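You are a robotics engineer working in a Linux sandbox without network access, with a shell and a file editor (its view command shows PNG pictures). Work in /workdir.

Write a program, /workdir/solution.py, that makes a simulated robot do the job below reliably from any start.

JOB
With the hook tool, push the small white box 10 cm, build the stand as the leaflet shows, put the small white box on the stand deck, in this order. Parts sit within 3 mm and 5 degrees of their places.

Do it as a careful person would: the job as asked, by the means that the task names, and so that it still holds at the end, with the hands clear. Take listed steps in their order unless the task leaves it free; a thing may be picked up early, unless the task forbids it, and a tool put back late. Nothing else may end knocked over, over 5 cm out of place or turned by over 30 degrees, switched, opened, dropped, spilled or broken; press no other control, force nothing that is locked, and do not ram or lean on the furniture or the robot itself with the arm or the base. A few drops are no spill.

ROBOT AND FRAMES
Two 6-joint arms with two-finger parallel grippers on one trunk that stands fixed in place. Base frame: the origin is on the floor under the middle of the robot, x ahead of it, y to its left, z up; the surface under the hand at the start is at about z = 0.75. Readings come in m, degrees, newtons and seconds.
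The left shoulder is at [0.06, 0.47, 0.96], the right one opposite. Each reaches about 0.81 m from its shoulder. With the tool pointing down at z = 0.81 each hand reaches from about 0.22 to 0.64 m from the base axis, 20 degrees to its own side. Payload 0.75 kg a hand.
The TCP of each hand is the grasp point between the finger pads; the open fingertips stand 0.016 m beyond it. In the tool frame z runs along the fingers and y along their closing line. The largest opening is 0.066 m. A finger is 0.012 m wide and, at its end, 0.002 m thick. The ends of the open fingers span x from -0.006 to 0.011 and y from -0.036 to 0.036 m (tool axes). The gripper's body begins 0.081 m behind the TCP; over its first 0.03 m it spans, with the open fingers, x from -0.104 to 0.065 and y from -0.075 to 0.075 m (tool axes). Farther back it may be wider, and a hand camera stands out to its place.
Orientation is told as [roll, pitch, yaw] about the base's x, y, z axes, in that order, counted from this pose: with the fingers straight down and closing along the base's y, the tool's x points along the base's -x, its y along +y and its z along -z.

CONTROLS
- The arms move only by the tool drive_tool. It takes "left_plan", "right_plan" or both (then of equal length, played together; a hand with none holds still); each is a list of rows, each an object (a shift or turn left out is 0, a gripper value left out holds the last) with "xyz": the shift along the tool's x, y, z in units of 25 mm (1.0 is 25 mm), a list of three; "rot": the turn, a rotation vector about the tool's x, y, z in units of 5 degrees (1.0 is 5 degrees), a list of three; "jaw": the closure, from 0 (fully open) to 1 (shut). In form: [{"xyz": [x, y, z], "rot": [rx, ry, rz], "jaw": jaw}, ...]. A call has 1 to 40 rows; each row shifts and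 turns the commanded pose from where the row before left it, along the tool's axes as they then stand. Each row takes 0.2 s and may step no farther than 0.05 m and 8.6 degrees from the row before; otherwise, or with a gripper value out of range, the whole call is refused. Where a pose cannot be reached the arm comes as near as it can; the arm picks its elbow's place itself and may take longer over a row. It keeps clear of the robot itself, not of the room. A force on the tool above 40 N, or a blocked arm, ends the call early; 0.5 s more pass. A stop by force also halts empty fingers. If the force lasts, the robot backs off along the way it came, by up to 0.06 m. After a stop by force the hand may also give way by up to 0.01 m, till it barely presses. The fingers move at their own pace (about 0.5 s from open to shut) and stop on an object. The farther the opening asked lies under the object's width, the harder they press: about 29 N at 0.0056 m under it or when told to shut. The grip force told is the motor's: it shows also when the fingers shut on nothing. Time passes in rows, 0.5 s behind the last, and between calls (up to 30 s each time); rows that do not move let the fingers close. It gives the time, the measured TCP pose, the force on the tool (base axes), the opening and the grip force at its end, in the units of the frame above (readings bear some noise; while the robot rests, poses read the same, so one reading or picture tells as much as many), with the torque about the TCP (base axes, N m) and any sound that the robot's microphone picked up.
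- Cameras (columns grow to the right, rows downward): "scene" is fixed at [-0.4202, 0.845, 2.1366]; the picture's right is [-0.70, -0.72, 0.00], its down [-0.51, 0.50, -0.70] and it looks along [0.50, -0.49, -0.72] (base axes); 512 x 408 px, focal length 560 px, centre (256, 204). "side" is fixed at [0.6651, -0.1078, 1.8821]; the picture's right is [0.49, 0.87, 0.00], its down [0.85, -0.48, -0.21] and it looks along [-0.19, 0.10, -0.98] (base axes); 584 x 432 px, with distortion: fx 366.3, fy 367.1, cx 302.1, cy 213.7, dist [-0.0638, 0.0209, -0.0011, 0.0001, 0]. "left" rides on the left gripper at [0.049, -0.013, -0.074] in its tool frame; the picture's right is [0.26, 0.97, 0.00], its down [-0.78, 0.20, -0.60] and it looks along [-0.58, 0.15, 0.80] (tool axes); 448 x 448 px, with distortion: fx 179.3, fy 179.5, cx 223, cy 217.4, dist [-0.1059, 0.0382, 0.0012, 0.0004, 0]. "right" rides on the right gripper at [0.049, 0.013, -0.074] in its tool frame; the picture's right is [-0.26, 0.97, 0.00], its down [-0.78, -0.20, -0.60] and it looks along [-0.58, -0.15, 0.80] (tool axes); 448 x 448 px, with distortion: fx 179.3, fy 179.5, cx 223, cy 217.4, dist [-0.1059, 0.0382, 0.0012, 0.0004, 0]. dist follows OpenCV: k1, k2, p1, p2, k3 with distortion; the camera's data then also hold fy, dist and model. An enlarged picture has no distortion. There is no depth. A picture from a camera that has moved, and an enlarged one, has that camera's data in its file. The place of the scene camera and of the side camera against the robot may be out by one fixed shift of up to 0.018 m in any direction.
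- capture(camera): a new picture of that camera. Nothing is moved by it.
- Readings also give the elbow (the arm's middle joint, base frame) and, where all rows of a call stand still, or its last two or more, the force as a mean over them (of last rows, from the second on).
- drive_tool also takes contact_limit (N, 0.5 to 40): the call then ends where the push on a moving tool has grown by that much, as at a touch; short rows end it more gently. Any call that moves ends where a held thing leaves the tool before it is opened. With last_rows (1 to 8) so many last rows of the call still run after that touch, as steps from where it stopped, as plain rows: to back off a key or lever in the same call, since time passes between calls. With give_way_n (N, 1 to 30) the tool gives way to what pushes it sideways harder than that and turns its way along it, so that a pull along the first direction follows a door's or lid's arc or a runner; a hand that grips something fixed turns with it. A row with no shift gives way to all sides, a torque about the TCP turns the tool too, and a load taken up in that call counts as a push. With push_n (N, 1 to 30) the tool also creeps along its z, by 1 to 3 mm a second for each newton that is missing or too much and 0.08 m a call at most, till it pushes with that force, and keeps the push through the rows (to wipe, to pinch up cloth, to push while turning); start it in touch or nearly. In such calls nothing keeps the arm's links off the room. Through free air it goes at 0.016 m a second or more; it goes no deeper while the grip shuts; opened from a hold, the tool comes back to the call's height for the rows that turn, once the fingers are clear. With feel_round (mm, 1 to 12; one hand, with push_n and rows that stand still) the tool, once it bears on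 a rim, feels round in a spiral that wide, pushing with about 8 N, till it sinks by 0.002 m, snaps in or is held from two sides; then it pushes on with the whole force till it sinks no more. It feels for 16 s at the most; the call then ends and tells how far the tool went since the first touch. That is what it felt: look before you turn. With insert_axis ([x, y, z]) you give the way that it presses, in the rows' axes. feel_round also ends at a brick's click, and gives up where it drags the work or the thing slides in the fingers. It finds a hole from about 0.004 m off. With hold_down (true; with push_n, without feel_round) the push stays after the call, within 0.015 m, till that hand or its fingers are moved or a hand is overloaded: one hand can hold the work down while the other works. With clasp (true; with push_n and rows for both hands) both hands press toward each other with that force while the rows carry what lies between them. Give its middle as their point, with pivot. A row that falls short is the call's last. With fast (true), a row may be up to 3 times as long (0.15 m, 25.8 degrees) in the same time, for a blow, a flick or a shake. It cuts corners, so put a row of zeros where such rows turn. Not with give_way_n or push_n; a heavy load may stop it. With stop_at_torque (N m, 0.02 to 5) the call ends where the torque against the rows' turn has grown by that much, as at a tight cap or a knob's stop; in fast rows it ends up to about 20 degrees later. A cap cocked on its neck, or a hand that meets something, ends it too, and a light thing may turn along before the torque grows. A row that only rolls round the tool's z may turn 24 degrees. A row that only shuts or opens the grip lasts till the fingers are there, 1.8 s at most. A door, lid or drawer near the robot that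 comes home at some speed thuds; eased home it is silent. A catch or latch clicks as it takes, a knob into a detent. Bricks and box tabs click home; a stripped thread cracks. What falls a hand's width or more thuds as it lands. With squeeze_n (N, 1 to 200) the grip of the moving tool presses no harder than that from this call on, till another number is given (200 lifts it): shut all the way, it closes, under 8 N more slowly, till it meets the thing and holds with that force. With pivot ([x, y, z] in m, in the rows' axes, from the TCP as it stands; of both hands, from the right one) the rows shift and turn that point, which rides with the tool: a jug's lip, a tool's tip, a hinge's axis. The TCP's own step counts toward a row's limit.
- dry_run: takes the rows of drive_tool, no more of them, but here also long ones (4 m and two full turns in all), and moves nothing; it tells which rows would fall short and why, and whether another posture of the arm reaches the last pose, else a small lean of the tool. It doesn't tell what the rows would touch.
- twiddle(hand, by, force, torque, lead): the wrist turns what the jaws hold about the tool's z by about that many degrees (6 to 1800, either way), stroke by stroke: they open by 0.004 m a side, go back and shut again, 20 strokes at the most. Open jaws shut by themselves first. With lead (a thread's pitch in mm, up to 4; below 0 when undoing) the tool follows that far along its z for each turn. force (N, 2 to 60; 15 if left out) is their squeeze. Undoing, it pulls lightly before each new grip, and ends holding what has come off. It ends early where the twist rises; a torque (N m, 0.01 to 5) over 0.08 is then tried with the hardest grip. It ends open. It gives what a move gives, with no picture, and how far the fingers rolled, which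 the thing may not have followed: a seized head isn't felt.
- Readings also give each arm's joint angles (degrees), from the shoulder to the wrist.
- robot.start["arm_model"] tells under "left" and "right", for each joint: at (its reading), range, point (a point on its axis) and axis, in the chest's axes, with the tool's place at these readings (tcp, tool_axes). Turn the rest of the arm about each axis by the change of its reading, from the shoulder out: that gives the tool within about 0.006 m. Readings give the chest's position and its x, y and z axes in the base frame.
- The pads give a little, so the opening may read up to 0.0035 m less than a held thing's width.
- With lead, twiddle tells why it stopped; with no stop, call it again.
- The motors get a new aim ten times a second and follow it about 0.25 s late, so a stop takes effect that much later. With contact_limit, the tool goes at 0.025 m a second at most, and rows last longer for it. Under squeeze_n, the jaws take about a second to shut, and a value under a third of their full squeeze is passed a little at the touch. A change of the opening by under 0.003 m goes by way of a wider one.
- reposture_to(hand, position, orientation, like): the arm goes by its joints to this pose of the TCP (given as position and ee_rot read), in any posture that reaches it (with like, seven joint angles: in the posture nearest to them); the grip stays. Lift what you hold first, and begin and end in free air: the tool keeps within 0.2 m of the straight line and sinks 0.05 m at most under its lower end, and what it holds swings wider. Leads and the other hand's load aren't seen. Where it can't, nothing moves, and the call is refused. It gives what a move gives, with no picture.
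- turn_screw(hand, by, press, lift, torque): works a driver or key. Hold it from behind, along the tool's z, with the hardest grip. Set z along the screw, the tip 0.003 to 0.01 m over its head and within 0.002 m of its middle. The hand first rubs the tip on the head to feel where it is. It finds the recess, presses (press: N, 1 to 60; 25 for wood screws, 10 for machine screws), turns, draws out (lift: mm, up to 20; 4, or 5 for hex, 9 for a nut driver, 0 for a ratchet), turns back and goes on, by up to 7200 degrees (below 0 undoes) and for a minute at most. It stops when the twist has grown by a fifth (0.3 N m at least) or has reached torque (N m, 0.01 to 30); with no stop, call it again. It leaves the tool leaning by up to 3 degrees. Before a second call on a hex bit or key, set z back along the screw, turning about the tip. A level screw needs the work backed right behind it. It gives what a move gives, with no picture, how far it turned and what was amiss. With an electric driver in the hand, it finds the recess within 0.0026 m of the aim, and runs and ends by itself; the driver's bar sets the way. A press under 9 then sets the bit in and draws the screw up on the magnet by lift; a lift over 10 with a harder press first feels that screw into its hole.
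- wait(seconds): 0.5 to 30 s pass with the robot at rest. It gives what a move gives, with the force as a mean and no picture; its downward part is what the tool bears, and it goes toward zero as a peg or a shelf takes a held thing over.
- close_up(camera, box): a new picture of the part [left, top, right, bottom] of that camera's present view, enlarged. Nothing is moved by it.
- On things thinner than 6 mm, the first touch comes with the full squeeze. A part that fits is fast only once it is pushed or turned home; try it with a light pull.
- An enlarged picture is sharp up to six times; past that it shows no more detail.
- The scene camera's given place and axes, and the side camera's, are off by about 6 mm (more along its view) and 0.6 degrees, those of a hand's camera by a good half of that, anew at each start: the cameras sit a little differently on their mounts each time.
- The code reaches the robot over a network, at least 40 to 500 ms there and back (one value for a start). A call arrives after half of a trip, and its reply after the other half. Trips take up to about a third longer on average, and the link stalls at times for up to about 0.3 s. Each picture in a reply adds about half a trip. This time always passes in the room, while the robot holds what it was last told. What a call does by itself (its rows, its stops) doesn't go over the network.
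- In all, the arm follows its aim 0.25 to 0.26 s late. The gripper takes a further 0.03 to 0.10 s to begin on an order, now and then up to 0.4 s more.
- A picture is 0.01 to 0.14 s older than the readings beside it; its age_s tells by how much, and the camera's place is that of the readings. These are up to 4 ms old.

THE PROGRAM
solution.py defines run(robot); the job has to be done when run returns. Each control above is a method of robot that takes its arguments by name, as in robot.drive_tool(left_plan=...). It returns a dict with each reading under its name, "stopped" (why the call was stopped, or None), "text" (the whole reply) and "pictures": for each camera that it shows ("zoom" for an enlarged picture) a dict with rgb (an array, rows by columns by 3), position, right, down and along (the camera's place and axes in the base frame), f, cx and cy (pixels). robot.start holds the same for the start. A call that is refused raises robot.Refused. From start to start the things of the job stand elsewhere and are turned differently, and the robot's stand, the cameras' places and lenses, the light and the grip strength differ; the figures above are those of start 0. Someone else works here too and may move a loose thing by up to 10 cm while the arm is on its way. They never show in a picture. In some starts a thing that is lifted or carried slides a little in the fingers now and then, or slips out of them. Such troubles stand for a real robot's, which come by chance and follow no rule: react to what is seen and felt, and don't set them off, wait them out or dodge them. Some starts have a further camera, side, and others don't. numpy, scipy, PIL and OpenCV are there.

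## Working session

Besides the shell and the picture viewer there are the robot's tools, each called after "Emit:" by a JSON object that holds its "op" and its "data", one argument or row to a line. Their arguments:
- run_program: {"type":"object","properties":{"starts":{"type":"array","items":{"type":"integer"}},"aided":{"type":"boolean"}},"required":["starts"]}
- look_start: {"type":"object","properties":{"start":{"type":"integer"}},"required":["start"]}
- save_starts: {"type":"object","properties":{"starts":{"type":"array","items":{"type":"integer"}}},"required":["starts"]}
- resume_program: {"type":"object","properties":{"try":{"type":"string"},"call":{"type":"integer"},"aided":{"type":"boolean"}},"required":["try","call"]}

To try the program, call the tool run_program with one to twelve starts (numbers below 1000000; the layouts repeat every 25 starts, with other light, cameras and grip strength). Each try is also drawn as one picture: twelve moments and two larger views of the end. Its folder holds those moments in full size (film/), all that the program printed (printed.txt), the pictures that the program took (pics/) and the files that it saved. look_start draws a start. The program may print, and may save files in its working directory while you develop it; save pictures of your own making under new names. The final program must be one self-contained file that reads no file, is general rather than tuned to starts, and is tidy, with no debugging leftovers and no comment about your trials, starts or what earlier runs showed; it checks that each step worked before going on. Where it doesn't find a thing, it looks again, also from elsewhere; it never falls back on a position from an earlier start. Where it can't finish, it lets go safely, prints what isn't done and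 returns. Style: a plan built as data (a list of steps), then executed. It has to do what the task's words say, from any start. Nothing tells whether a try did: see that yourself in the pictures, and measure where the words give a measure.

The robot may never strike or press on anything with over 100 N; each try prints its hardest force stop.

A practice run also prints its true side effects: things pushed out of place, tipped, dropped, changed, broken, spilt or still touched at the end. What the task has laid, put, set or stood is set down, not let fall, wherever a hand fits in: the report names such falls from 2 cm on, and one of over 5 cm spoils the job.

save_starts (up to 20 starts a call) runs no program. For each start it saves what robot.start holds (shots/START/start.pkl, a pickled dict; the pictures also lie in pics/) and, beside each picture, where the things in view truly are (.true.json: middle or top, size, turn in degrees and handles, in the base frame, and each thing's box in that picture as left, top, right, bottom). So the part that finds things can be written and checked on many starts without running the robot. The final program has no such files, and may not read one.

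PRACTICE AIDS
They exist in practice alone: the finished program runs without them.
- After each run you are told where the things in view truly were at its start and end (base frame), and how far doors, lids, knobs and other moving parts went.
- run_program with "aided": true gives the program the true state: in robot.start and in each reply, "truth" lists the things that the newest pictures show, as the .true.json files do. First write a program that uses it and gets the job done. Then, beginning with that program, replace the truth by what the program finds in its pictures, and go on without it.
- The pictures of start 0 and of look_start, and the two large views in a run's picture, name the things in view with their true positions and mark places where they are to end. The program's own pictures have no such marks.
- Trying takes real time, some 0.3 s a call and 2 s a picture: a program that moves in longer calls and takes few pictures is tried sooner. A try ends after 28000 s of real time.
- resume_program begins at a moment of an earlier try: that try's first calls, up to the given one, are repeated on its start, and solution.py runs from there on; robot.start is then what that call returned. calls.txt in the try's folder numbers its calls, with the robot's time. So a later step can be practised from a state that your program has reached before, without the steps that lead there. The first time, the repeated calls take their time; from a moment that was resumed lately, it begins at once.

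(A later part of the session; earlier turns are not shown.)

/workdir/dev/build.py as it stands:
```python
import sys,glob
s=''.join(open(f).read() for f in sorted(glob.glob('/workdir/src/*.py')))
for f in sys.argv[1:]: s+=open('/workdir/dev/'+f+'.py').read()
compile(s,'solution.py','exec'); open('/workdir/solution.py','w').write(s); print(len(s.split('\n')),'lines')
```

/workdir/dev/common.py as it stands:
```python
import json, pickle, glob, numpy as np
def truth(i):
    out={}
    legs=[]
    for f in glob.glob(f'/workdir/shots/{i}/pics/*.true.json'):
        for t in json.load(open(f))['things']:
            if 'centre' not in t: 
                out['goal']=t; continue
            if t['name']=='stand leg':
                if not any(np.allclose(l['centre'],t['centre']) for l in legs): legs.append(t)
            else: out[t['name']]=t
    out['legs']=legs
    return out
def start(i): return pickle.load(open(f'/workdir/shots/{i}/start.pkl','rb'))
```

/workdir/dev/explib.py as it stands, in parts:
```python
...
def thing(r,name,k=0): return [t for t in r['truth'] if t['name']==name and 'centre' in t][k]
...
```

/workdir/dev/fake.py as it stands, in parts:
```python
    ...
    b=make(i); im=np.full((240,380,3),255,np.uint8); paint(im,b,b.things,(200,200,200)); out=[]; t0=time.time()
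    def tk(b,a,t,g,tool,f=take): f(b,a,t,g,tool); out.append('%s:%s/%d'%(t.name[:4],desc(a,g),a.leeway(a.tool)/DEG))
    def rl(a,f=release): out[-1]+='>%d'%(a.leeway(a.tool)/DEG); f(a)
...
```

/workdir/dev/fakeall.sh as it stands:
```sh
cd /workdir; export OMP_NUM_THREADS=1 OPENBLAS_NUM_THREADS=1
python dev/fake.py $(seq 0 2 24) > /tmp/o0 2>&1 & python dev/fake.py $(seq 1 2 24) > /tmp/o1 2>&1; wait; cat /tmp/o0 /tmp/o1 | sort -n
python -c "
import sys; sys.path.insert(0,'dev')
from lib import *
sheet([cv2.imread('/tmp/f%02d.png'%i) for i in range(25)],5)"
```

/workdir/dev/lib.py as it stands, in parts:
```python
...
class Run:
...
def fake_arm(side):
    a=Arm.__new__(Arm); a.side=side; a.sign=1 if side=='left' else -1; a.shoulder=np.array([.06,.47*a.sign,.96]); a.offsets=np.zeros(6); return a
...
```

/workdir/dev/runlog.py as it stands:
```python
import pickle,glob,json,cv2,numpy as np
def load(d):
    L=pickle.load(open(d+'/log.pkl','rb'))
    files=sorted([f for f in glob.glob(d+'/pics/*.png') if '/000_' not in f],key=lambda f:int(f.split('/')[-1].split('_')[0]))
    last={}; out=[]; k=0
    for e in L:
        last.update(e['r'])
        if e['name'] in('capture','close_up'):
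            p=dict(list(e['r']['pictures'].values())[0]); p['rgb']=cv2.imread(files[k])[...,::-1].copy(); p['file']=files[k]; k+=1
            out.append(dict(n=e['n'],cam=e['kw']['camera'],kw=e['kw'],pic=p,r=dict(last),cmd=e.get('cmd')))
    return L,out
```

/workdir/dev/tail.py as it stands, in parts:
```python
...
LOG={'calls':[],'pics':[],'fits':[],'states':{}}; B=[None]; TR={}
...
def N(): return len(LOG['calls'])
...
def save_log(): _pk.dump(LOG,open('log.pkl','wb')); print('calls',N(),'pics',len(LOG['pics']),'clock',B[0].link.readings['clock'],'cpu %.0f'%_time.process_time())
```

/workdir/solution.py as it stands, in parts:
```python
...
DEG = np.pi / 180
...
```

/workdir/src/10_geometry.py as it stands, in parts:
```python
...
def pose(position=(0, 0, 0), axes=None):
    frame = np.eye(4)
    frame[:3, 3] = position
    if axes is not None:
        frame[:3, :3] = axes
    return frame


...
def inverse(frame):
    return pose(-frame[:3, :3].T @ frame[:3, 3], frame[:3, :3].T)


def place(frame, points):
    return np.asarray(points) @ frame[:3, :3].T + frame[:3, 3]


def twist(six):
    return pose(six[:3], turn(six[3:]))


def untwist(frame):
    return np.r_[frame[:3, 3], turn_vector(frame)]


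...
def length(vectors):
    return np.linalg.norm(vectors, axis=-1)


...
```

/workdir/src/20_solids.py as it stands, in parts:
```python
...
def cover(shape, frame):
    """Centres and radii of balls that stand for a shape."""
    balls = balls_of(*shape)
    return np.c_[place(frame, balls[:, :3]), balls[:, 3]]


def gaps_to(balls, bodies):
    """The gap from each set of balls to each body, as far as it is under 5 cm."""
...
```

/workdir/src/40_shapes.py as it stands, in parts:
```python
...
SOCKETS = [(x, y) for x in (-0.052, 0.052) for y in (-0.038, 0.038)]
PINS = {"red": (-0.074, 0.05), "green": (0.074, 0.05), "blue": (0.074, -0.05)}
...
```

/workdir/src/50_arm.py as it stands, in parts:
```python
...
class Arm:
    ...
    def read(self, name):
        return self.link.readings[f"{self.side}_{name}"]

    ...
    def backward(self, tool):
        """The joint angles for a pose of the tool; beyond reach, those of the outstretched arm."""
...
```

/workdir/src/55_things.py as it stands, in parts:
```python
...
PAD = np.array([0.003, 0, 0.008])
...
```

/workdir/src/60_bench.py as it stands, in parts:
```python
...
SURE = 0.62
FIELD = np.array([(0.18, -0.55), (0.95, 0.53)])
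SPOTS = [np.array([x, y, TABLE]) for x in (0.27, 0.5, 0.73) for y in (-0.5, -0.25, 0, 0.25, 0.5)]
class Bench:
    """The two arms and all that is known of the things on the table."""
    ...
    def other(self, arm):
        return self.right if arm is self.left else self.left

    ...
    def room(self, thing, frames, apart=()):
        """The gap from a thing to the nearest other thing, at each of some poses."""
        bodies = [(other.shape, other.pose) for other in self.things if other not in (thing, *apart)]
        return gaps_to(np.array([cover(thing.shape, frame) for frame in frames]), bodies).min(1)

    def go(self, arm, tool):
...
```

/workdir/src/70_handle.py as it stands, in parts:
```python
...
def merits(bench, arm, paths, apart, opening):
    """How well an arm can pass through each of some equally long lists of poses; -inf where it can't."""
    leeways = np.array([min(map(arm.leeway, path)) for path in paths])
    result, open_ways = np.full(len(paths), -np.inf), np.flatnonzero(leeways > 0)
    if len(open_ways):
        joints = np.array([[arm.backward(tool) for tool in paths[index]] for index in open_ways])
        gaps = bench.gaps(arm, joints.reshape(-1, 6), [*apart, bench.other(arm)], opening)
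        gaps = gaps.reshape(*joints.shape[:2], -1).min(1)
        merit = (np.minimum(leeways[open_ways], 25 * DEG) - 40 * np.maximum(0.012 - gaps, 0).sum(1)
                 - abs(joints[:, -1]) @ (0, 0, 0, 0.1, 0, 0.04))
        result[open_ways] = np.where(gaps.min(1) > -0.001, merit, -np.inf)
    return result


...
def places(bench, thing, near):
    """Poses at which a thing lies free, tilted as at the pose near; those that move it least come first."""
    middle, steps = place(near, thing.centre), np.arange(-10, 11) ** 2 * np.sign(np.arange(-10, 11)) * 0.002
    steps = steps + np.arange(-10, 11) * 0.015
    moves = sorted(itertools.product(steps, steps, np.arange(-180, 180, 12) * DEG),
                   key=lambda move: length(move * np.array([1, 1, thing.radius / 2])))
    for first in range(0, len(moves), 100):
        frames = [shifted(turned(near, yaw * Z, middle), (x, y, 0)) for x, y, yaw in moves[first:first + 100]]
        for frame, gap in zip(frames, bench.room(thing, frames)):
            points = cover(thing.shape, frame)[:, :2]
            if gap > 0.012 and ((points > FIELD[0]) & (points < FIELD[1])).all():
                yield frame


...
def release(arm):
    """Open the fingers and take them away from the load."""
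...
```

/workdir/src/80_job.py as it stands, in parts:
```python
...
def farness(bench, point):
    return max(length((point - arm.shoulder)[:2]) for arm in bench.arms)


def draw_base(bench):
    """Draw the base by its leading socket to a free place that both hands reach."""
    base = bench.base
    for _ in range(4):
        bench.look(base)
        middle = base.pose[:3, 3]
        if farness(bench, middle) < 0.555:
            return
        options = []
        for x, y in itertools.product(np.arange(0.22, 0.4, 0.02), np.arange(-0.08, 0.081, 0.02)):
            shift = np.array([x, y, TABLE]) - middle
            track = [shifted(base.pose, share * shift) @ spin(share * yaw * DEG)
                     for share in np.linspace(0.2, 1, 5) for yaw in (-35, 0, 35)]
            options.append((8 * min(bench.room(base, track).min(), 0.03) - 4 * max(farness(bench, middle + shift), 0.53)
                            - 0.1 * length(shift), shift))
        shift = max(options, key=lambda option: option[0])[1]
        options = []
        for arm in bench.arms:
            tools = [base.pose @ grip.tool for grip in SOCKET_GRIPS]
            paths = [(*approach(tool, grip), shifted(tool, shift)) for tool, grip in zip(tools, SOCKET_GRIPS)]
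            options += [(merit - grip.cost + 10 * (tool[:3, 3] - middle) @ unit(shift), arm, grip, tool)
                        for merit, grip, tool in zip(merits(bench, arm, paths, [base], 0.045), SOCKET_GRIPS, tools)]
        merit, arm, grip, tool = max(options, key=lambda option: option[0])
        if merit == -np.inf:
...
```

```bash
cd /workdir && sed -i 's/^        if getattr(b,.next.,None) is not None: b.box.pose=b.next; b.next=None/        if getattr(b,"next",None) is not None: b.box.pose=b.next; b.next=None/; s/def tk(b,a,t,g,tool,f=take)/def tk(b,a,t,g,tool,f=take)/' dev/fake.py && bash dev/fakeall.sh | cut -c1-230
```

```text
0 10s rows 2303 hook:l31/2>2 base:l96/18>23 leg:l0/26>25 leg:l1/24>24 leg:l1/24>31 leg:l1/25>28 deck:r7/21>30 red :r0/30>24 gree:r1/24>33 blue:r0/26>30 box:l0/6>36
1 13s rows 2328 hook:l11/16>16 base:r144/24>26 leg:l0/25>26 leg:l1/25>26 leg:l1/25>30 leg:l1/26>27 deck:r7/30>37 red :r0/27>23 gree:r1/14>32 blue:r0/32>34 box:l0/21>38
2 14s rows 2274 hook:l30/24>27 base:r18/27>17 base:l42/26>24 leg:l1/26>31 leg:l1/25>31 leg:l0/26>26 leg:l0/26>25 deck:r7/32>34 red :r0/26>26 gree:r0/27>24 blue:r0/25>24 FAILED no hand can reach the box @['put_box', 'fetch']
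3 1s rows 79 FAILED there is no free way to push the box @['push_box', 'bs', 'best_stroke']
4 10s rows 2164 hook:l11/17>26 base:l111/24>24 leg:l0/29>25 leg:l1/25>28 leg:l1/24>32 leg:l1/25>25 deck:r25/24>27 red :r0/30>21 gree:l0/33>28 blue:r0/20>30 FAILED no hand can reach the box @['put_box', 'fetch']
5 14s rows 2471 hook:l11/14>7 base:l39/32>25 leg:l1/26>30 leg:l1/26>27 leg:l1/26>25 leg:l0/26>27 deck:r7/24>36 red :r0/25>24 gree:r0/29>24 blue:r0/24>28 box:l0/20>43 hook:l11/7>13
6 11s rows 2333 hook:l11/12>7 base:l111/29>21 leg:l0/27>24 leg:l1/25>24 leg:l1/24>32 leg:l1/27>26 deck:r7/30>30 red :r0/28>26 gree:r0/25>26 blue:r0/29>25 box:l0/15>20 hook:l18/12>17
7 11s rows 2403 hook:l30/24>26 base:l9/19>18 leg:l1/25>31 leg:l1/25>30 leg:l0/25>27 leg:l0/29>28 deck:r7/28>28 red :r1/26>35 gree:r0/25>27 blue:r0/30>24 box:l2/12>42
8 10s rows 2132 hook:l23/21>25 base:r129/24>24 leg:l0/28>24 leg:l1/25>26 leg:l1/25>31 leg:l1/26>26 deck:r7/31>28 red :r0/24>26 gree:r0/29>28 blue:r0/25>26 FAILED no hand can reach the box @['put_box', 'fetch']
9 11s rows 2270 hook:l18/15>15 base:l123/25>23 leg:l0/32>25 leg:l1/24>25 leg:l1/25>32 leg:l1/25>28 deck:r22/30>35 red :r0/26>25 gree:r1/25>33 blue:r0/26>34 box:l0/1>36 hook:l17/10>6
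10 10s rows 2324 hook:l30/14>15 base:r204/21>26 leg:l0/30>23 leg:l0/32>26 leg:l1/25>31 leg:l1/24>26 deck:r7/33>38 red :r0/26>24 gree:r1/25>38 blue:r0/27>28 box:l0/0>32 hook:l17/16>9
11 9s rows 2291 hook:l30/13>13 base:l51/23>24 leg:l0/28>24 leg:l0/25>26 leg:l1/25>29 leg:l1/26>26 deck:r7/25>33 red :r0/26>26 gree:r0/27>23 blue:r0/26>25 box:l0/26>24
12 15s rows 2540 hook:l11/16>13 base:r207/24>26 leg:l0/31>24 leg:l0/31>26 leg:l1/25>28 leg:l1/26>27 deck:r22/32>37 red :r0/27>24 gree:r0/26>24 blue:r4/35>25 box:l0/8>28 hook:l11/13>15
13 10s rows 2271 hook:l30/14>25 base:l99/24>21 leg:l0/27>25 leg:l1/26>28 leg:l1/25>30 leg:l1/25>26 deck:r22/23>37 red :r0/29>26 gree:r1/25>34 blue:r0/19>32 box:l0/6>35 hook:l17/26>7
14 11s rows 2299 hook:l37/12>15 base:r63/26>28 leg:l0/29>24 leg:l0/31>26 leg:l1/25>31 leg:l1/26>30 deck:r22/27>29 red :r0/31>28 gree:r1/25>33 blue:r1/15>38 box:l0/5>35
15 6s rows 759 hook:l37/12>19 base:l39/29>24 base:r12/27>27 base:r12/27>27 base:r12/27>27 FAILED the base doesn't come within reach @['draw_base']
16 15s rows 2424 hook:l10/15>13 base:l45/28>26 leg:l0/28>24 leg:l1/25>27 leg:l1/26>30 leg:l1/25>26 deck:r22/26>37 red :r0/25>28 gree:r0/27>27 blue:r0/13>31 box:l0/33>34 hook:l11/21>22
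17 13s rows 2490 hook:l38/10>20 base:l84/26>19 leg:l0/27>24 leg:l0/26>24 leg:l1/24>30 leg:l1/26>26 deck:r10/24>32 red :r1/25>34 gree:r0/26>24 blue:r0/28>25 box:l1/11>27 hook:l38/20>10
18 17s rows 2409 hook:l30/25>20 base:l186/27>23 leg:l0/29>23 leg:l0/30>25 leg:l1/26>28 leg:l1/26>27 deck:r7/26>36 red :r0/25>28 gree:r1/25>33 blue:r0/24>26 box:l2/15>27 hook:l10/28>17
19 13s rows 2481 hook:l11/16>1 base:l180/24>28 leg:l1/25>25 leg:l1/25>28 leg:l1/26>25 leg:l0/27>29 deck:r7/23>32 red :r1/25>35 gree:r0/31>24 blue:r0/25>24 box:l0/15>32 hook:l11/1>16
20 11s rows 2456 hook:l23/10>11 base:l99/19>21 leg:l0/28>25 leg:l1/22>28 leg:l1/25>30 leg:l1/25>26 deck:r22/24>37 red :r0/29>26 gree:r1/25>34 blue:r0/18>32 box:l0/5>35 hook:l30/21>4
21 13s rows 2393 hook:l38/4>0 base:l84/24>19 leg:l0/27>24 leg:l0/25>24 leg:l1/25>30 leg:l1/25>26 deck:r24/8>31 red :r0/25>26 gree:r1/25>39 blue:r1/25>31 box:l0/22>30 hook:l37/8>14
22 12s rows 2382 hook:l3/13>13 base:l45/21>25 leg:l0/30>24 leg:l1/25>28 leg:l1/25>29 leg:l1/25>26 deck:r22/10>37 red :r0/26>24 gree:r0/28>25 blue:r0/31>32 box:l2/16>33 hook:l10/20>17
23 14s rows 2281 hook:l11/11>2 base:l180/25>27 leg:l0/28>24 leg:l1/25>26 leg:l1/26>31 leg:l1/25>26 deck:r22/30>38 red :r0/25>25 gree:r0/26>27 blue:r0/29>30 box:l0/21>33 hook:l11/2>11
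24 11s rows 2345 hook:l18/23>20 base:r60/26>26 leg:l0/32>24 leg:l1/27>29 leg:l1/25>29 leg:l1/26>26 deck:r22/29>25 red :r0/26>29 gree:r0/33>24 blue:r1/23>32 box:l0/5>35 hook:l17/14>16
```

View /tmp/a.png

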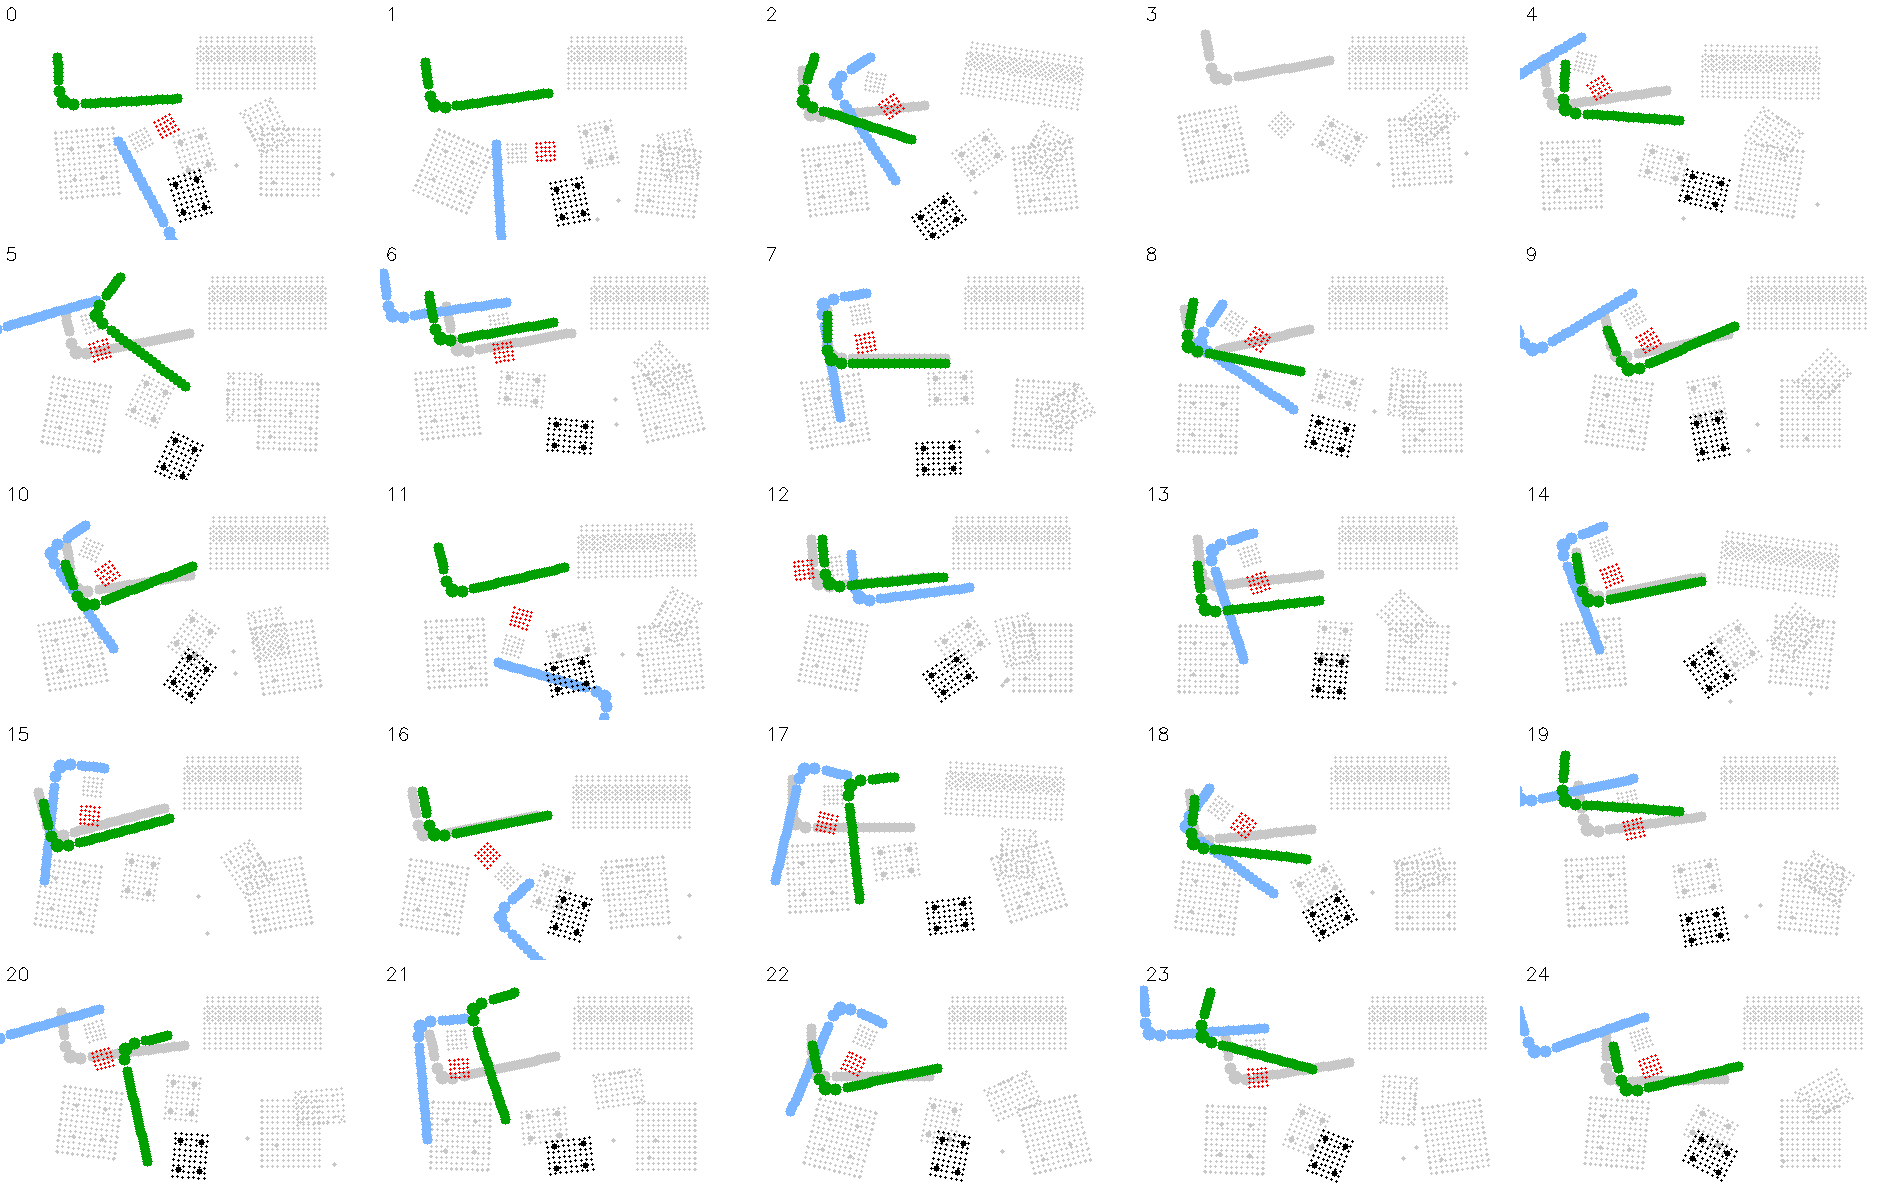

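```bash
cd /workdir && python - <<'E'
p='src/60_bench.py'; s=open(p).read()
s=s.replace('''        """The gap from a thing to the nearest other thing, at each of some poses."""
        bodies = [(other.shape, other.pose) for other in self.things if other not in (thing, *apart)]
        return gaps_to(np.array([cover(thing.shape, frame) for frame in frames]), bodies).min(1)
''','''        """The gap from a thing to the nearest other thing or to the border of the field, at each of some poses."""
        bodies = [(other.shape, other.pose) for other in self.things if other not in (thing, *apart)]
        balls = np.array([cover(thing.shape, frame) for frame in frames])
        border = np.minimum(balls[..., :2] - FIELD[0], FIELD[1] - balls[..., :2]).min((1, 2))
        return np.minimum(gaps_to(balls, bodies).min(1), border)
''').replace('(0.95, 0.53)','(0.95, 0.55)').replace('(0.18, -0.55)','(0.14, -0.55)')
open(p,'w').write(s)
p='src/70_handle.py'; s=open(p).read()
s=s.replace('''        for frame, gap in zip(frames, bench.room(thing, frames)):
            points = cover(thing.shape, frame)[:, :2]
            if gap > 0.012 and ((points > FIELD[0]) & (points < FIELD[1])).all():
                yield frame
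''','''        yield from itertools.compress(frames, bench.room(thing, frames) > 0.012)
''').replace('''(np.minimum(leeways[open_ways], 25 * DEG) - 40''','''(0.25 * np.log(np.minimum(leeways[open_ways] / (25 * DEG), 1)) - 40''')
open(p,'w').write(s)
p='src/80_job.py'; s=open(p).read()
s=s.replace('''            options.append((8 * min(bench.room(base, track).min(), 0.03) - 4 * max(farness(bench, middle + shift), 0.53)
                            - 0.1 * length(shift), shift))
''','''            if farness(bench, middle + shift) < 0.55:
                options.append((12 * min(bench.room(base, track).min(), 0.03) - 0.1 * length(shift)
                                - 4 * max(farness(bench, middle + shift), 0.53), shift))
''').replace('< 0.555:','< 0.57:')
open(p,'w').write(s)
E
cat > src/90_run.py <<'E'


# ---------------------------------------------------------------- the plan

PLAN = [
    ("clear the hands", clear_hands),
    ("calibrate the arms", calibrate),
    ("find the things", survey),
    ("push the box with the hook", push_box),
    ("lay the hook down", lay_hook),
    ("draw the base within reach", draw_base),
    *[(f"press leg {index + 1} into the base", fit_leg, index) for index in range(len(SOCKETS))],
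    ("put the deck on the legs", fit_deck),
    *[(f"press the {colour} post on its pin", fit_post, colour) for colour in PINS],
    ("put the box on the deck", put_box),
    ("put the hook back", return_hook),
    ("clear the hands", clear_hands),
]


def recover(bench):
    """After a failure, open the hands that have lost their load and raise them."""
    for arm in bench.arms:
        with contextlib.suppress(Failed):
            if arm.load and abs(arm.opening - arm.grip.width) > 0.006:
                release(arm)


def attempt(bench, words, action, *arguments):
    for _ in range(3):
        try:
            action(bench, *arguments)
            return True
        except Failed as trouble:
            print(f"Trying to {words}: {trouble}.")
            recover(bench)
    return False


def run(robot):
    bench = Bench(robot)
    for index, step in enumerate(PLAN):
        if not attempt(bench, *step):
            print("Not done:", "; ".join(words for words, *_ in PLAN[index:]))
            return
    print("Done.")
E
cat > dev/full.py <<'E'

def tr_of(t):
    key={'base':'stand base','box':'small white box','hook':'hook tool','deck':'stand deck','leaflet':'box stand leaflet'}.get(t.name,t.name.replace(' post',' marker post'))
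    C=[c for c in B[0].link.readings.get('truth') or [] if 'centre' in c and c['name'].endswith(key)]
    if not C: return ''
    m=place(t.pose,(.2085,.0835,0)) if t.name=='hook' else t.middle
    c=min(C,key=lambda c:length(m-c['centre'])); return 'T%s y%d t%d'%(c['centre'],c['yaw'],c['tilt'])
_check_hold=check_hold
def check_hold(b,a):
    h=a.hold; n=len(LOG['fits']); r=_check_hold(b,a)
    LOG.setdefault('notes',[]).append('%d hold %s q%.2f w%.1f %s %s'%(N(),a.load.name,max(f['quality'] for f in LOG['fits'][n:]),a.opening*1e3,untwist(pose(-PAD)@a.hold@inverse(h)@pose(PAD))*([1e3]*3+[1/DEG]*3),tr_of(a.load))); return r
_print=print
def print(*a):
    s=' '.join(map(str,a)); LOG.setdefault('notes',[]).append('%d %s'%(N(),s))
    if s.startswith(('Trying','Not done','Done','  STOP','calls','pushed','##')): _print(N(),s[:230])
_attempt=attempt
def attempt(b,words,*a):
    LOG.setdefault('notes',[]).append('%d == %s (%.0f s)'%(N(),words,b.link.readings['clock']))
    LOG['states'][N()]=dict(words=words,arms=[(x.offsets,x.mount,x.nominal_mount,x.aim,x.rising) for x in b.arms],things=[(t.local,b.things.index(t.support) if t.support else None) for t in b.things])
    return _attempt(b,words,*a)
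_run=run
def run(robot):
    try: _run(robot)
    except Exception: _tb.print_exc()
    finally: save_log(); open('notes.txt','w').write('\n'.join(LOG.get('notes',[]))+'\n')
E
cat > dev/x6.py <<'E'

_run2=run
def run(robot):
    c=[t for t in robot.start['truth'] if t['name']=='small white box' and 'centre' in t][0]['centre']
    if c[0]<.6 or c[1]>.41: PLAN[:]=[s for s in PLAN if 'hook' not in s[0]]
    else: PLAN[:]=PLAN[:5]+PLAN[-1:]
    _run2(robot)
E
python dev/build.py tail full x6; python - <<'E'
import sys; sys.path.insert(0,'/workdir/dev')
from common import *
print([(i,truth(i)['small white box']['centre'][:2]) for i in (11,12,13,7,22,20,1)])
E
```

```text
1639 lines
[(11, [0.406, 0.204]), (12, [0.691, 0.42]), (13, [0.73, 0.286]), (7, [0.734, 0.319]), (22, [0.724, 0.303]), (20, [0.745, 0.339]), (1, [0.453, 0.19])]
```

Emit:
{"op": "run_program", "data": {
  "starts": [11,12,13,20],
  "aided": true
}}

```text
start 11: the program ran to its end; ended at 1153 s after 481 calls; force stops 0; side effects: none; picture: runs/014_start11/film.png
truly, at the start (base frame, m): hook tool middle [0.72, 0.246, 0.771], turned -77.0 degrees; small white box middle [0.406, 0.204, 0.784], turned -106.0 degrees; stand base middle [0.42, -0.005, 0.764], turned -78.0 degrees; stand deck middle [0.514, -0.379, 0.777], turned -29.0 degrees; stand leg middle [0.433, 0.463, 0.794], turned -87.0 degrees; stand leg middle [0.439, 0.359, 0.794], turned -87.0 degrees; stand leg middle [0.323, 0.456, 0.794], turned -87.0 degrees; stand leg middle [0.329, 0.352, 0.794], turned -87.0 degrees; red marker post middle [0.285, -0.31, 0.787], turned -84.0 degrees; green marker post middle [0.376, -0.244, 0.776], turned -7.0 degrees; blue marker post middle [0.376, -0.186, 0.77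], turned 165.0 degrees; stand deck top [0.511, -0.383, 0.769], turned -29.0 degrees; deck tray middle [0.366, -0.361, 0.758], turned -84.0 degrees; leg tray middle [0.381, 0.407, 0.76], turned -87.0 degrees; box stand leaflet middle [0.746, -0.238, 0.883], turned -89.0 degrees
truly, at the end (base frame, m): hook tool middle [0.77, 0.263, 0.771], turned -85.0 degrees; small white box middle [0.375, 0.017, 0.784], turned 118.0 degrees; stand base middle [0.276, -0.019, 0.764], turned -61.0 degrees; stand deck middle [0.276, -0.019, 0.849], turned 119.0 degrees; stand leg middle [0.285, 0.045, 0.802], turned 171.0 degrees; stand leg middle [0.335, -0.046, 0.802], turned 106.0 degrees; stand leg middle [0.288, -0.013, 0.771], turned -120.0 degrees; stand leg middle [0.218, 0.009, 0.802], turned 136.0 degrees; red marker post middle [0.193, -0.051, 0.758], turned 170.0 degrees; green marker post middle [0.197, 0.022, 0.868], turned 170.0 degrees; blue marker post middle [0.285, 0.07, 0.862], turned 58.0 degrees; stand deck top [0.28, -0.017, 0.841], turned 119.0 degrees; leg tray middle [0.381, 0.408, 0.76], turned -87.0 degrees; deck tray middle [0.366, -0.361, 0.758], turned -84.0 degrees; table scale tare button middle [0.444, 0.62, 0.769], slid to -0.0 (shut 0.0, open 0.002); table scale middle [0.53, 0.675, 0.759], turned -90.0 degrees
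truly, parts that move: table scale tare button slides from 0 (shut) to 2 (open) mm: -0 at the start, -0 to -0 on the way, -0 at the end; test lamp switch turns from -7 (shut) to 7 (open) degrees: 7 at the start, 7 to 7 on the way, 7 at the end
462   STOP 462 stopped (left hand): the held thing left the tool; the commanded pose is now the measured one
481 Done.
481 calls 481 pics 96 clock 1152.7 cpu 97

start 12: the program ran to its end; ended at 1615 s after 669 calls; force stops 0; side effects: none; picture: runs/014_start12/film.png
truly, at the start (base frame, m): hook tool middle [0.718, 0.279, 0.771], turned -85.0 degrees; small white box middle [0.691, 0.42, 0.784], turned -83.0 degrees; stand base middle [0.42, -0.045, 0.764], turned 124.0 degrees; stand deck middle [0.428, -0.239, 0.78], turned -167.0 degrees; stand leg middle [0.445, 0.458, 0.794], turned -100.0 degrees; stand leg middle [0.427, 0.356, 0.794], turned -100.0 degrees; stand leg middle [0.337, 0.478, 0.794], turned -100.0 degrees; stand leg middle [0.318, 0.376, 0.794], turned -100.0 degrees; red marker post middle [0.29, -0.27, 0.787], turned -90.0 degrees; green marker post middle [0.303, -0.36, 0.78], turned -100.0 degrees; blue marker post middle [0.277, -0.197, 0.758], turned 140.0 degrees; stand deck top [0.427, -0.236, 0.771], turned -167.0 degrees; deck tray middle [0.365, -0.33, 0.758], turned -90.0 degrees; leg tray middle [0.382, 0.417, 0.76], turned -100.0 degrees
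truly, at the end (base frame, m): hook tool middle [0.718, 0.279, 0.771], turned -85.0 degrees; small white box middle [0.691, 0.42, 0.784], turned -83.0 degrees; stand base middle [0.314, -0.005, 0.764], turned 124.0 degrees; stand deck middle [0.314, -0.005, 0.849], turned 124.0 degrees; stand leg middle [0.312, -0.07, 0.802], turned 56.0 degrees; stand leg middle [0.375, -0.027, 0.802], turned -20.0 degrees; stand leg middle [0.317, 0.059, 0.802], turned 99.0 degrees; stand leg middle [0.254, 0.016, 0.802], turned 99.0 degrees; red marker post middle [0.315, -0.094, 0.874], turned 141.0 degrees; green marker post middle [0.303, -0.36, 0.78], turned -100.0 degrees; blue marker post middle [0.277, -0.197, 0.758], turned 140.0 degrees; stand deck top [0.318, -0.002, 0.841], turned 124.0 degrees; leg tray middle [0.382, 0.417, 0.76], turned -100.0 degrees; box stand leaflet middle [0.706, -0.264, 0.883], turned -101.0 degrees
truly, parts that move: table scale tare button slides from 0 (shut) to 2 (open) mm: -0 at the start, -0 to -0 on the way, -0 at the end; test lamp switch turns from -7 (shut) to 7 (open) degrees: 7 at the start, 7 to 7 on the way, 7 at the end; tracker power switch turns from -7 (shut) to 7 (open) degrees: -7 at the start, -7 to -7 on the way, -7 at the end; log key slides from 0 (shut) to 5 (open) mm: -0 at the start, -0 to -0 on the way, -0 at the end
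128 Trying to find the things: the leaflet is nowhere to be seen.
512 Trying to press the green post on its pin: the green post is nowhere to be seen.
592 Trying to press the green post on its pin: the green post is nowhere to be seen.
669 Trying to press the green post on its pin: the green post is nowhere to be seen.
669 Not done: press the green post on its pin; press the blue post on its pin; put the box on the deck; clear the hands
669 calls 669 pics 175 clock 1614.6 cpu 374

start 13: the program ran to its end; ended at 502 s after 151 calls; force stops 0; side effects: none; picture: runs/014_start13/film.png
truly, at the start (base frame, m): hook tool middle [0.722, 0.256, 0.771], turned -84.0 degrees; small white box middle [0.73, 0.286, 0.784], turned -72.0 degrees; stand base middle [0.414, -0.014, 0.764], turned -5.0 degrees; stand deck middle [0.506, -0.271, 0.777], turned -134.0 degrees; stand leg middle [0.415, 0.485, 0.794], turned -91.0 degrees; stand leg middle [0.413, 0.381, 0.794], turned -91.0 degrees; stand leg middle [0.305, 0.487, 0.794], turned -91.0 degrees; stand leg middle [0.303, 0.383, 0.794], turned -91.0 degrees; red marker post middle [0.292, -0.249, 0.787], turned -93.0 degrees; green marker post middle [0.363, -0.263, 0.78], turned 42.0 degrees; blue marker post middle [0.275, -0.443, 0.77], turned 51.0 degrees; stand deck top [0.502, -0.268, 0.769], turned -134.0 degrees; deck tray middle [0.364, -0.313, 0.758], turned -93.0 degrees; leg tray middle [0.359, 0.434, 0.76], turned -91.0 degrees
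truly, at the end (base frame, m): hook tool middle [0.785, 0.294, 0.771], turned -84.0 degrees; small white box middle [0.629, 0.251, 0.784], turned -72.0 degrees; stand base middle [0.414, -0.014, 0.764], turned -5.0 degrees; stand deck middle [0.506, -0.271, 0.777], turned -134.0 degrees; stand leg middle [0.415, 0.485, 0.794], turned -91.0 degrees; stand leg middle [0.413, 0.381, 0.794], turned -91.0 degrees; stand leg middle [0.305, 0.487, 0.794], turned -91.0 degrees; stand leg middle [0.303, 0.383, 0.794], turned -91.0 degrees; red marker post middle [0.292, -0.249, 0.787], turned -93.0 degrees; green marker post middle [0.363, -0.263, 0.78], turned 42.0 degrees; blue marker post middle [0.275, -0.443, 0.77], turned 51.0 degrees; stand deck top [0.502, -0.268, 0.769], turned -134.0 degrees; leg tray middle [0.359, 0.434, 0.76], turned -91.0 degrees; deck tray middle [0.364, -0.313, 0.758], turned -93.0 degrees; table scale tare button middle [0.444, 0.62, 0.769], slid to -0.0 (shut 0.0, open 0.002); table scale middle [0.53, 0.675, 0.759], turned -90.0 degrees
truly, parts that move: table scale tare button slides from 0 (shut) to 2 (open) mm: -0 at the start, -0 to -0 on the way, -0 at the end; test lamp switch turns from -7 (shut) to 7 (open) degrees: 7 at the start, 7 to 7 on the way, 7 at the end
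131 pushed 0.10517267510347673
151 Done.
151 calls 151 pics 54 clock 502.0 cpu 81

start 20: the program ran to its end; ended at 438 s after 147 calls; force stops 0; side effects: none; picture: runs/014_start20/film.png
truly, at the start (base frame, m): hook tool middle [0.751, 0.241, 0.771], turned -83.0 degrees; small white box middle [0.745, 0.339, 0.784], turned -74.0 degrees; stand base middle [0.506, 0.027, 0.764], turned -5.0 degrees; stand deck middle [0.475, -0.464, 0.779], turned 94.0 degrees; stand leg middle [0.479, 0.405, 0.794], turned -97.0 degrees; stand leg middle [0.467, 0.301, 0.794], turned -97.0 degrees; stand leg middle [0.37, 0.417, 0.794], turned -97.0 degrees; stand leg middle [0.358, 0.314, 0.794], turned -97.0 degrees; red marker post middle [0.339, -0.308, 0.787], turned -88.0 degrees; green marker post middle [0.361, -0.207, 0.776], turned -30.0 degrees; blue marker post middle [0.27, -0.517, 0.77], turned 106.0 degrees; stand deck top [0.479, -0.463, 0.771], turned 94.0 degrees; leg tray middle [0.419, 0.359, 0.76], turned -97.0 degrees
truly, at the end (base frame, m): hook tool middle [0.591, 0.116, 0.771], turned -167.0 degrees; small white box middle [0.65, 0.311, 0.784], turned -73.0 degrees; stand base middle [0.506, 0.027, 0.764], turned -5.0 degrees; stand deck middle [0.475, -0.464, 0.779], turned 94.0 degrees; stand leg middle [0.479, 0.405, 0.794], turned -97.0 degrees; stand leg middle [0.467, 0.301, 0.794], turned -97.0 degrees; stand leg middle [0.37, 0.417, 0.794], turned -97.0 degrees; stand leg middle [0.358, 0.314, 0.794], turned -97.0 degrees; red marker post middle [0.339, -0.308, 0.787], turned -88.0 degrees; green marker post middle [0.361, -0.207, 0.776], turned -30.0 degrees; blue marker post middle [0.27, -0.517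, 0.77], turned 106.0 degrees; stand deck top [0.479, -0.463, 0.771], turned 94.0 degrees; leg tray middle [0.419, 0.359, 0.76], turned -97.0 degrees; deck tray middle [0.417, -0.364, 0.758], turned -88.0 degrees; table scale tare button middle [0.494, 0.57, 0.769], slid to -0.0 (shut 0.0, open 0.002); table scale middle [0.58, 0.625, 0.759], turned -90.0 degrees
truly, parts that move: table scale tare button slides from 0 (shut) to 2 (open) mm: -0 at the start, -0 to -0 on the way, -0 at the end
132 pushed 0.10116504209623564
147 Done.
147 calls 147 pics 55 clock 437.9 cpu 82
```

```bash
cd /workdir; cut -c1-130 runs/014_start11/notes.txt; grep -A30 "== push" runs/014_start13/notes.txt | cut -c1-130;  grep -A30 "== push" runs/014_start20/notes.txt | cut -c1-130; grep -A22 "== put the deck" runs/014_start12/notes.txt | cut -c1-130
```

```text
0 == clear the hands (0 s)
2 == calibrate the arms (11 s)
31 == find the things (121 s)
90 == draw the base within reach (316 s)
113 == press leg 1 into the base (379 s)
129 hold leg q0.91 w16.5 [0.2 0.5 -0.1 0.2 0.6 -0.0] T[0.321, 0.455, 0.823] y-87 t0
130   TEXT 130 left hand out of reach, approached as far as the arm can: row 27 (row 27: the arm would meet the robot's body; shor
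137 hold leg q0.38 w16.5 [-0.0 0.0 -0.0 0.0 0.0 -0.0] T[0.334, -0.042, 0.826] y-149 t84
141 leg peck [-0.1 -1.5 7.3]
143 4 [2.6 -3.8 -6.8]
144 8 [3.4 -5.9 -7.8]
145 12 [4.2 -12.2 -11.3]
146 18 [4.0 -20.0 -15.9]
150 == press leg 2 into the base (471 s)
162 hold leg q0.83 w16.5 [0.2 0.5 -0.4 -0.0 0.5 -0.1] T[0.44, 0.36, 0.822] y-86 t0
168 hold leg q0.88 w16.5 [0.0 0.0 -0.0 0.1 0.1 -0.0] T[0.395, 0.006, 0.82] y114 t1
178 leg peck [0.4 0.0 9.8]
180   TEXT 180 heard: snap
180 4 [-0.4 -0.3 1.1]
184 == press leg 3 into the base (540 s)
198 hold leg q0.80 w16.5 [-0.1 0.5 -1.6 1.0 -1.1 -0.0] T[0.328, 0.354, 0.824] y-86 t1
203 hold leg q0.80 w16.5 [0.1 -0.0 0.0 -0.1 0.0 0.0] T[0.272, 0.044, 0.821] y145 t0
217 leg peck [1.6 2.6 14.0]
221 hold leg q0.81 w16.5 [-0.2 0.0 0.1 -0.3 2.6 0.0] T[0.273, 0.043, 0.822] y145 t2
235 leg peck [-0.8 0.2 9.3]
237   TEXT 237 heard: snap
237 4 [-0.2 0.7 0.6]
241 == press leg 4 into the base (637 s)
255 hold leg q0.81 w16.5 [0.0 0.5 -0.2 -0.1 -0.0 0.0] T[0.433, 0.462, 0.823] y-86 t0
261 hold leg q0.77 w16.5 [0.2 -0.0 0.0 0.2 -0.0 -0.0] T[0.332, 0.089, 0.82] y180 t0
269 leg peck [-0.3 -0.4 9.3]
271   TEXT 271 heard: snap
271 4 [-0.6 -0.3 0.5]
275 == put the deck on the legs (707 s)
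290 hold deck q0.79 w9.2 [0.3 -0.4 -0.4 -0.3 -0.2 -0.4] T[0.514, -0.379, 0.803] y-28 t6
296 hold deck q0.74 w9.2 [-0.3 0.1 6.2 -0.4 -0.0 0.2] T[0.333, 0.024, 0.855] y127 t1
312 deck peck [1.0 0.1 3.9]
314 2 [0.3 1.2 0.7]
320 == press the red post on its pin (796 s)
336 hold red post q0.84 w14.5 [0.4 -0.7 -0.6 -1.0 -0.1 -0.0] T[0.286, -0.309, 0.815] y-83 t1
337   TEXT 337 right hand out of reach, approached as far as the arm can: row 28 (row 28: the arm would meet the robot's body; sho
344 hold red post q0.85 w14.5 [-0.1 -0.0 0.3 0.4 0.4 -0.0] T[0.336, -0.065, 0.889] y167 t1
354 red post peck [-0.6 0.9 6.8]
356 2 [0.8 -2.1 -0.9]
357 4 [2.2 -4.4 -5.5]
358 6 [4.9 -5.9 -7.4]
359 8 [5.7 -8.8 -7.8]
360 11 [8.2 -10.4 -8.8]
362   TEXT 362 heard: thud
364 == press the green post on its pin (892 s)
380 hold green post q0.82 w14.5 [0.1 -0.6 -0.6 0.1 0.2 0.0] T[0.374, -0.243, 0.804] y-7 t0
386 hold green post q0.81 w14.5 [0.2 0.0 -0.2 -0.2 -0.2 0.0] T[0.249, 0.052, 0.883] y178 t1
394 green post peck [-0.4 0.9 5.7]
396   TEXT 396 heard: snap
396 2 [-0.6 0.3 1.2]
400 == press the blue post on its pin (968 s)
416 hold blue post q0.76 w14.9 [0.2 -0.6 -0.3 -0.1 -0.3 -0.0] T[0.377, -0.185, 0.799] y166 t0
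422 hold blue post q0.83 w14.5 [2.2 -0.1 1.0 -0.0 1.0 -0.0] T[0.328, 0.112, 0.874] y66 t0
436 blue post peck [0.4 -0.9 3.3]
437   TEXT 437 heard: snap
441 == put the box on the deck (1049 s)
456 hold box q0.79 w61.4 [0.5 0.6 -0.7 0.5 0.1 0.4] T[0.406, 0.204, 0.812] y-106 t0
457   TEXT 457 left hand out of reach, approached as far as the arm can: row 37 (row 37: the arm would meet the robot's body; shor
460 hold box q0.74 w61.4 [0.1 -0.0 -0.2 0.1 0.6 -0.0] T[0.4, 0.08, 0.879] y138 t1
462   STOP 462 stopped (left hand): the held thing left the tool; the commanded pose is now the measured one
480 == clear the hands (1145 s)
481 Done.
481 calls 481 pics 96 clock 1152.7 cpu 97
92 == push the box with the hook (332 s)
107 hold hook q0.89 w39.4 [0.9 0.4 -0.6 0.5 1.2 -0.6] T[0.717, 0.257, 0.791] y-84 t1
112 hold hook q0.84 w39.4 [-0.5 0.2 0.5 -0.1 -0.1 0.1] T[0.585, 0.295, 0.867] y-162 t7
131 pushed 0.10517267510347673
131 == lay the hook down (447 s)
135 hold hook q0.86 w39.4 [0.5 -0.2 -0.7 -0.2 0.4 0.2] T[0.783, 0.293, 0.787] y-83 t3
150 == clear the hands (494 s)
151 Done.
151 calls 151 pics 54 clock 502.0 cpu 81
94 == push the box with the hook (299 s)
107 hold hook q0.88 w39.3 [0.4 -0.5 1.7 -0.5 -0.3 -0.7] T[0.751, 0.244, 0.787] y-82 t2
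113 hold hook q0.81 w39.3 [-0.2 -0.0 0.4 0.5 0.2 -0.0] T[0.612, 0.341, 0.921] y-160 t19
132 pushed 0.10116504209623564
132 == lay the hook down (403 s)
135 hold hook q0.88 w39.3 [0.8 -0.0 -0.8 -1.1 -0.2 0.2] T[0.589, 0.119, 0.788] y-166 t2
146 == clear the hands (432 s)
147 Done.
147 calls 147 pics 55 clock 437.9 cpu 82
346 == put the deck on the legs (854 s)
365 hold deck q0.72 w9.2 [0.1 0.4 -0.0 0.2 -0.1 -0.1] T[0.426, -0.238, 0.807] y-167 t3
371 hold deck q0.72 w9.2 [-0.1 0.1 -0.2 0.4 -0.3 -0.1] T[0.315, -0.006, 0.86] y125 t0
377 deck peck [0.4 -0.1 1.3]
379 2 [0.7 -0.8 1.5]
385 == press the red post on its pin (922 s)
398 hold red post q0.87 w14.4 [0.5 0.0 -0.9 -0.7 -0.1 0.0] T[0.289, -0.27, 0.815] y-90 t1
404 hold red post q0.83 w14.4 [-0.1 -0.0 0.3 0.2 0.3 -0.0] T[0.315, -0.094, 0.89] y140 t0
420 red post peck [-2.4 0.1 10.4]
424 hold red post q0.83 w14.4 [-0.0 0.0 -0.0 0.2 0.0 -0.0] T[0.315, -0.094, 0.89] y140 t0
436 red post peck [-0.8 -0.5 6.5]
438   TEXT 438 heard: snap
438 2 [0.1 -0.6 0.5]
442 == press the green post on its pin (1012 s)
443   TEXT 443 right hand out of reach, approached as far as the arm can: row 21 (row 21: the arm would meet the robot's body; sho
446   TEXT 446 right hand out of reach, approached as far as the arm can: row 1 (row 1: the arm would meet the robot's body; short
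448   TEXT 448 right hand out of reach, approached as far as the arm can: row 1 (row 1: the arm would meet the robot's body; short
450   TEXT 450 right hand out of reach, approached as far as the arm can: row 1 (row 1: the arm would meet the robot's body; short
452   TEXT 452 right hand out of reach, approached as far as the arm can: row 1 (row 1: the arm would meet the robot's body; short
454   TEXT 454 right hand out of reach, approached as far as the arm can: row 1 (row 1: the arm would meet the robot's body; short
459   TEXT 459 right hand out of reach, approached as far as the arm can: row 37 (row 37: joint 5 at its end (1 is at the shoulder
460   TEXT 460 right hand out of reach, approached as far as the arm can: row 1 (row 1: joint 5 at its end (1 is at the shoulder);
462   TEXT 462 right hand out of reach, approached as far as the arm can: row 1 (row 1: the arm can't take that pose from this pos
```

```bash
cd /workdir && cat > /tmp/t.py <<'E'
import sys; sys.path.insert(0,'dev')
from lib import *
for rn,ns in(('014_start11',(130,337,457)),('014_start12',(443,))):
  r=Run(rn)
  for n in ns:
    c=r.calls[n-1]; h='left' if 'left_plan' in c['kw'] else 'right'; a=fake_arm(h)
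    print(n,[l for l in c['r']['text'].split('\n') if 'reach' in l or 'ran' in l],c['r']['stopped'],len(c['kw'][h+'_plan']))
    T=r.calls[n-2]['arms'][h]['aim']; k0=int(re.search(r'row (\d+)',c['r']['text']).group(1))
    for k,row in enumerate(c['kw'][h+'_plan']):
        T=T@twist(np.r_[np.array(row.get('xyz',[0]*3))*.025,np.array(row.get('rot',[0]*3))*5*DEG])
        if k+1 in(1,k0-1,k0,len(c['kw'][h+'_plan'])): q=a.backward(T); print('  ',k+1,T[:3,3],q/DEG,'minx ball',min(a.balls(q,.02)[:-6],key=lambda b:length(b[:2])-b[3]))
    print('   end',c['r'][h+'_position'],'other',c['r'][('left' if h=='right' else 'right')+'_position'])
E
python /tmp/t.py
```

```text
130 ["left hand out of reach, approached as far as the arm can: row 27 (row 27: the arm would meet the robot's body; short by 0.013 m and 0.0 degrees)"] None 40
   1 [0.32 0.45 0.85] [-17.18 7.36 129.60 20.83 59.91 -139.67] minx ball [0.29 0.38 0.93 0.02]
   26 [0.16 0.50 0.92] [-17.18 -36.53 152.55 18.37 80.16 -131.18] minx ball [0.18 0.42 0.98 0.03]
   27 [0.15 0.51 0.92] [-17.18 -39.79 154.25 18.19 81.67 -130.55] minx ball [0.17 0.42 0.98 0.03]
   40 [0.19 0.46 0.96] [-27.93 -40.54 145.88 15.73 81.91 -105.23] minx ball [0.16 0.39 1.03 0.03]
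   end [0.1673, 0.5011, 0.9211] other [0.3107, -0.465, 1.0457]
337 ["right hand out of reach, approached as far as the arm can: row 28 (row 28: the arm would meet the robot's body; short by 0.005 m and 0.0 degrees)"] None 40
   1 [0.28 -0.31 0.83] [22.81 7.81 132.09 23.29 49.98 -134.45] minx ball [0.26 -0.27 0.95 0.02]
   27 [0.13 -0.37 0.91] [22.81 -40.16 155.39 19.26 73.57 -123.10] minx ball [0.10 -0.34 1.04 0.02]
   28 [0.11 -0.38 0.91] [22.81 -43.54 157.03 18.98 75.23 -122.30] minx ball [0.09 -0.34 1.03 0.02]
   40 [0.15 -0.38 0.94] [32.39 -42.09 148.87 7.59 75.17 -79.54] minx ball [0.12 -0.32 1.05 0.02]
   end [0.1204, -0.3753, 0.9106] other [0.2883, 0.4584, 1.0408]
457 ["left hand out of reach, approached as far as the arm can: row 37 (row 37: the arm would meet the robot's body; short by 0.015 m and 0.0 degrees)"] None 40
   1 [0.37 0.22 0.82] [-37.55 22.06 108.24 -4.26 49.41 -22.22] minx ball [0.31 0.22 0.91 0.03]
   36 [0.12 0.41 0.95] [-37.55 -54.39 150.14 -3.64 86.07 -22.76] minx ball [0.09 0.36 1.06 0.02]
   37 [0.11 0.42 0.95] [-37.55 -58.12 152.18 -3.63 87.86 -22.78] minx ball [0.08 0.37 1.05 0.02]
   40 [0.12 0.41 0.97] [-38.87 -53.74 147.08 -3.56 88.52 -13.50] minx ball [0.12 0.35 1.07 0.02]
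   end [0.1195, 0.4094, 0.9541] other [0.3095, -0.463, 1.0412]
443 ["right hand out of reach, approached as far as the arm can: row 21 (row 21: the arm would meet the robot's body; short by 0.008 m and 1.0 degrees)"] None 40
   1 [0.30 -0.10 0.95] [64.70 7.12 107.01 -22.69 48.78 59.99] minx ball [0.23 -0.07 1.03 0.02]
   20 [0.17 -0.47 0.95] [52.92 -51.55 153.90 -24.95 87.00 56.91] minx ball [0.13 -0.38 1.01 0.02]
   21 [0.15 -0.49 0.94] [51.75 -56.47 158.08 -25.30 90.41 56.85] minx ball [0.12 -0.40 1.00 0.02]
   40 [0.31 -0.31 0.87] [50.76 7.36 124.42 -28.90 64.44 72.34] minx ball [0.23 -0.26 0.93 0.03]
   end [0.1562, -0.4835, 0.9412] other [0.2974, 0.4606, 1.0416]
```

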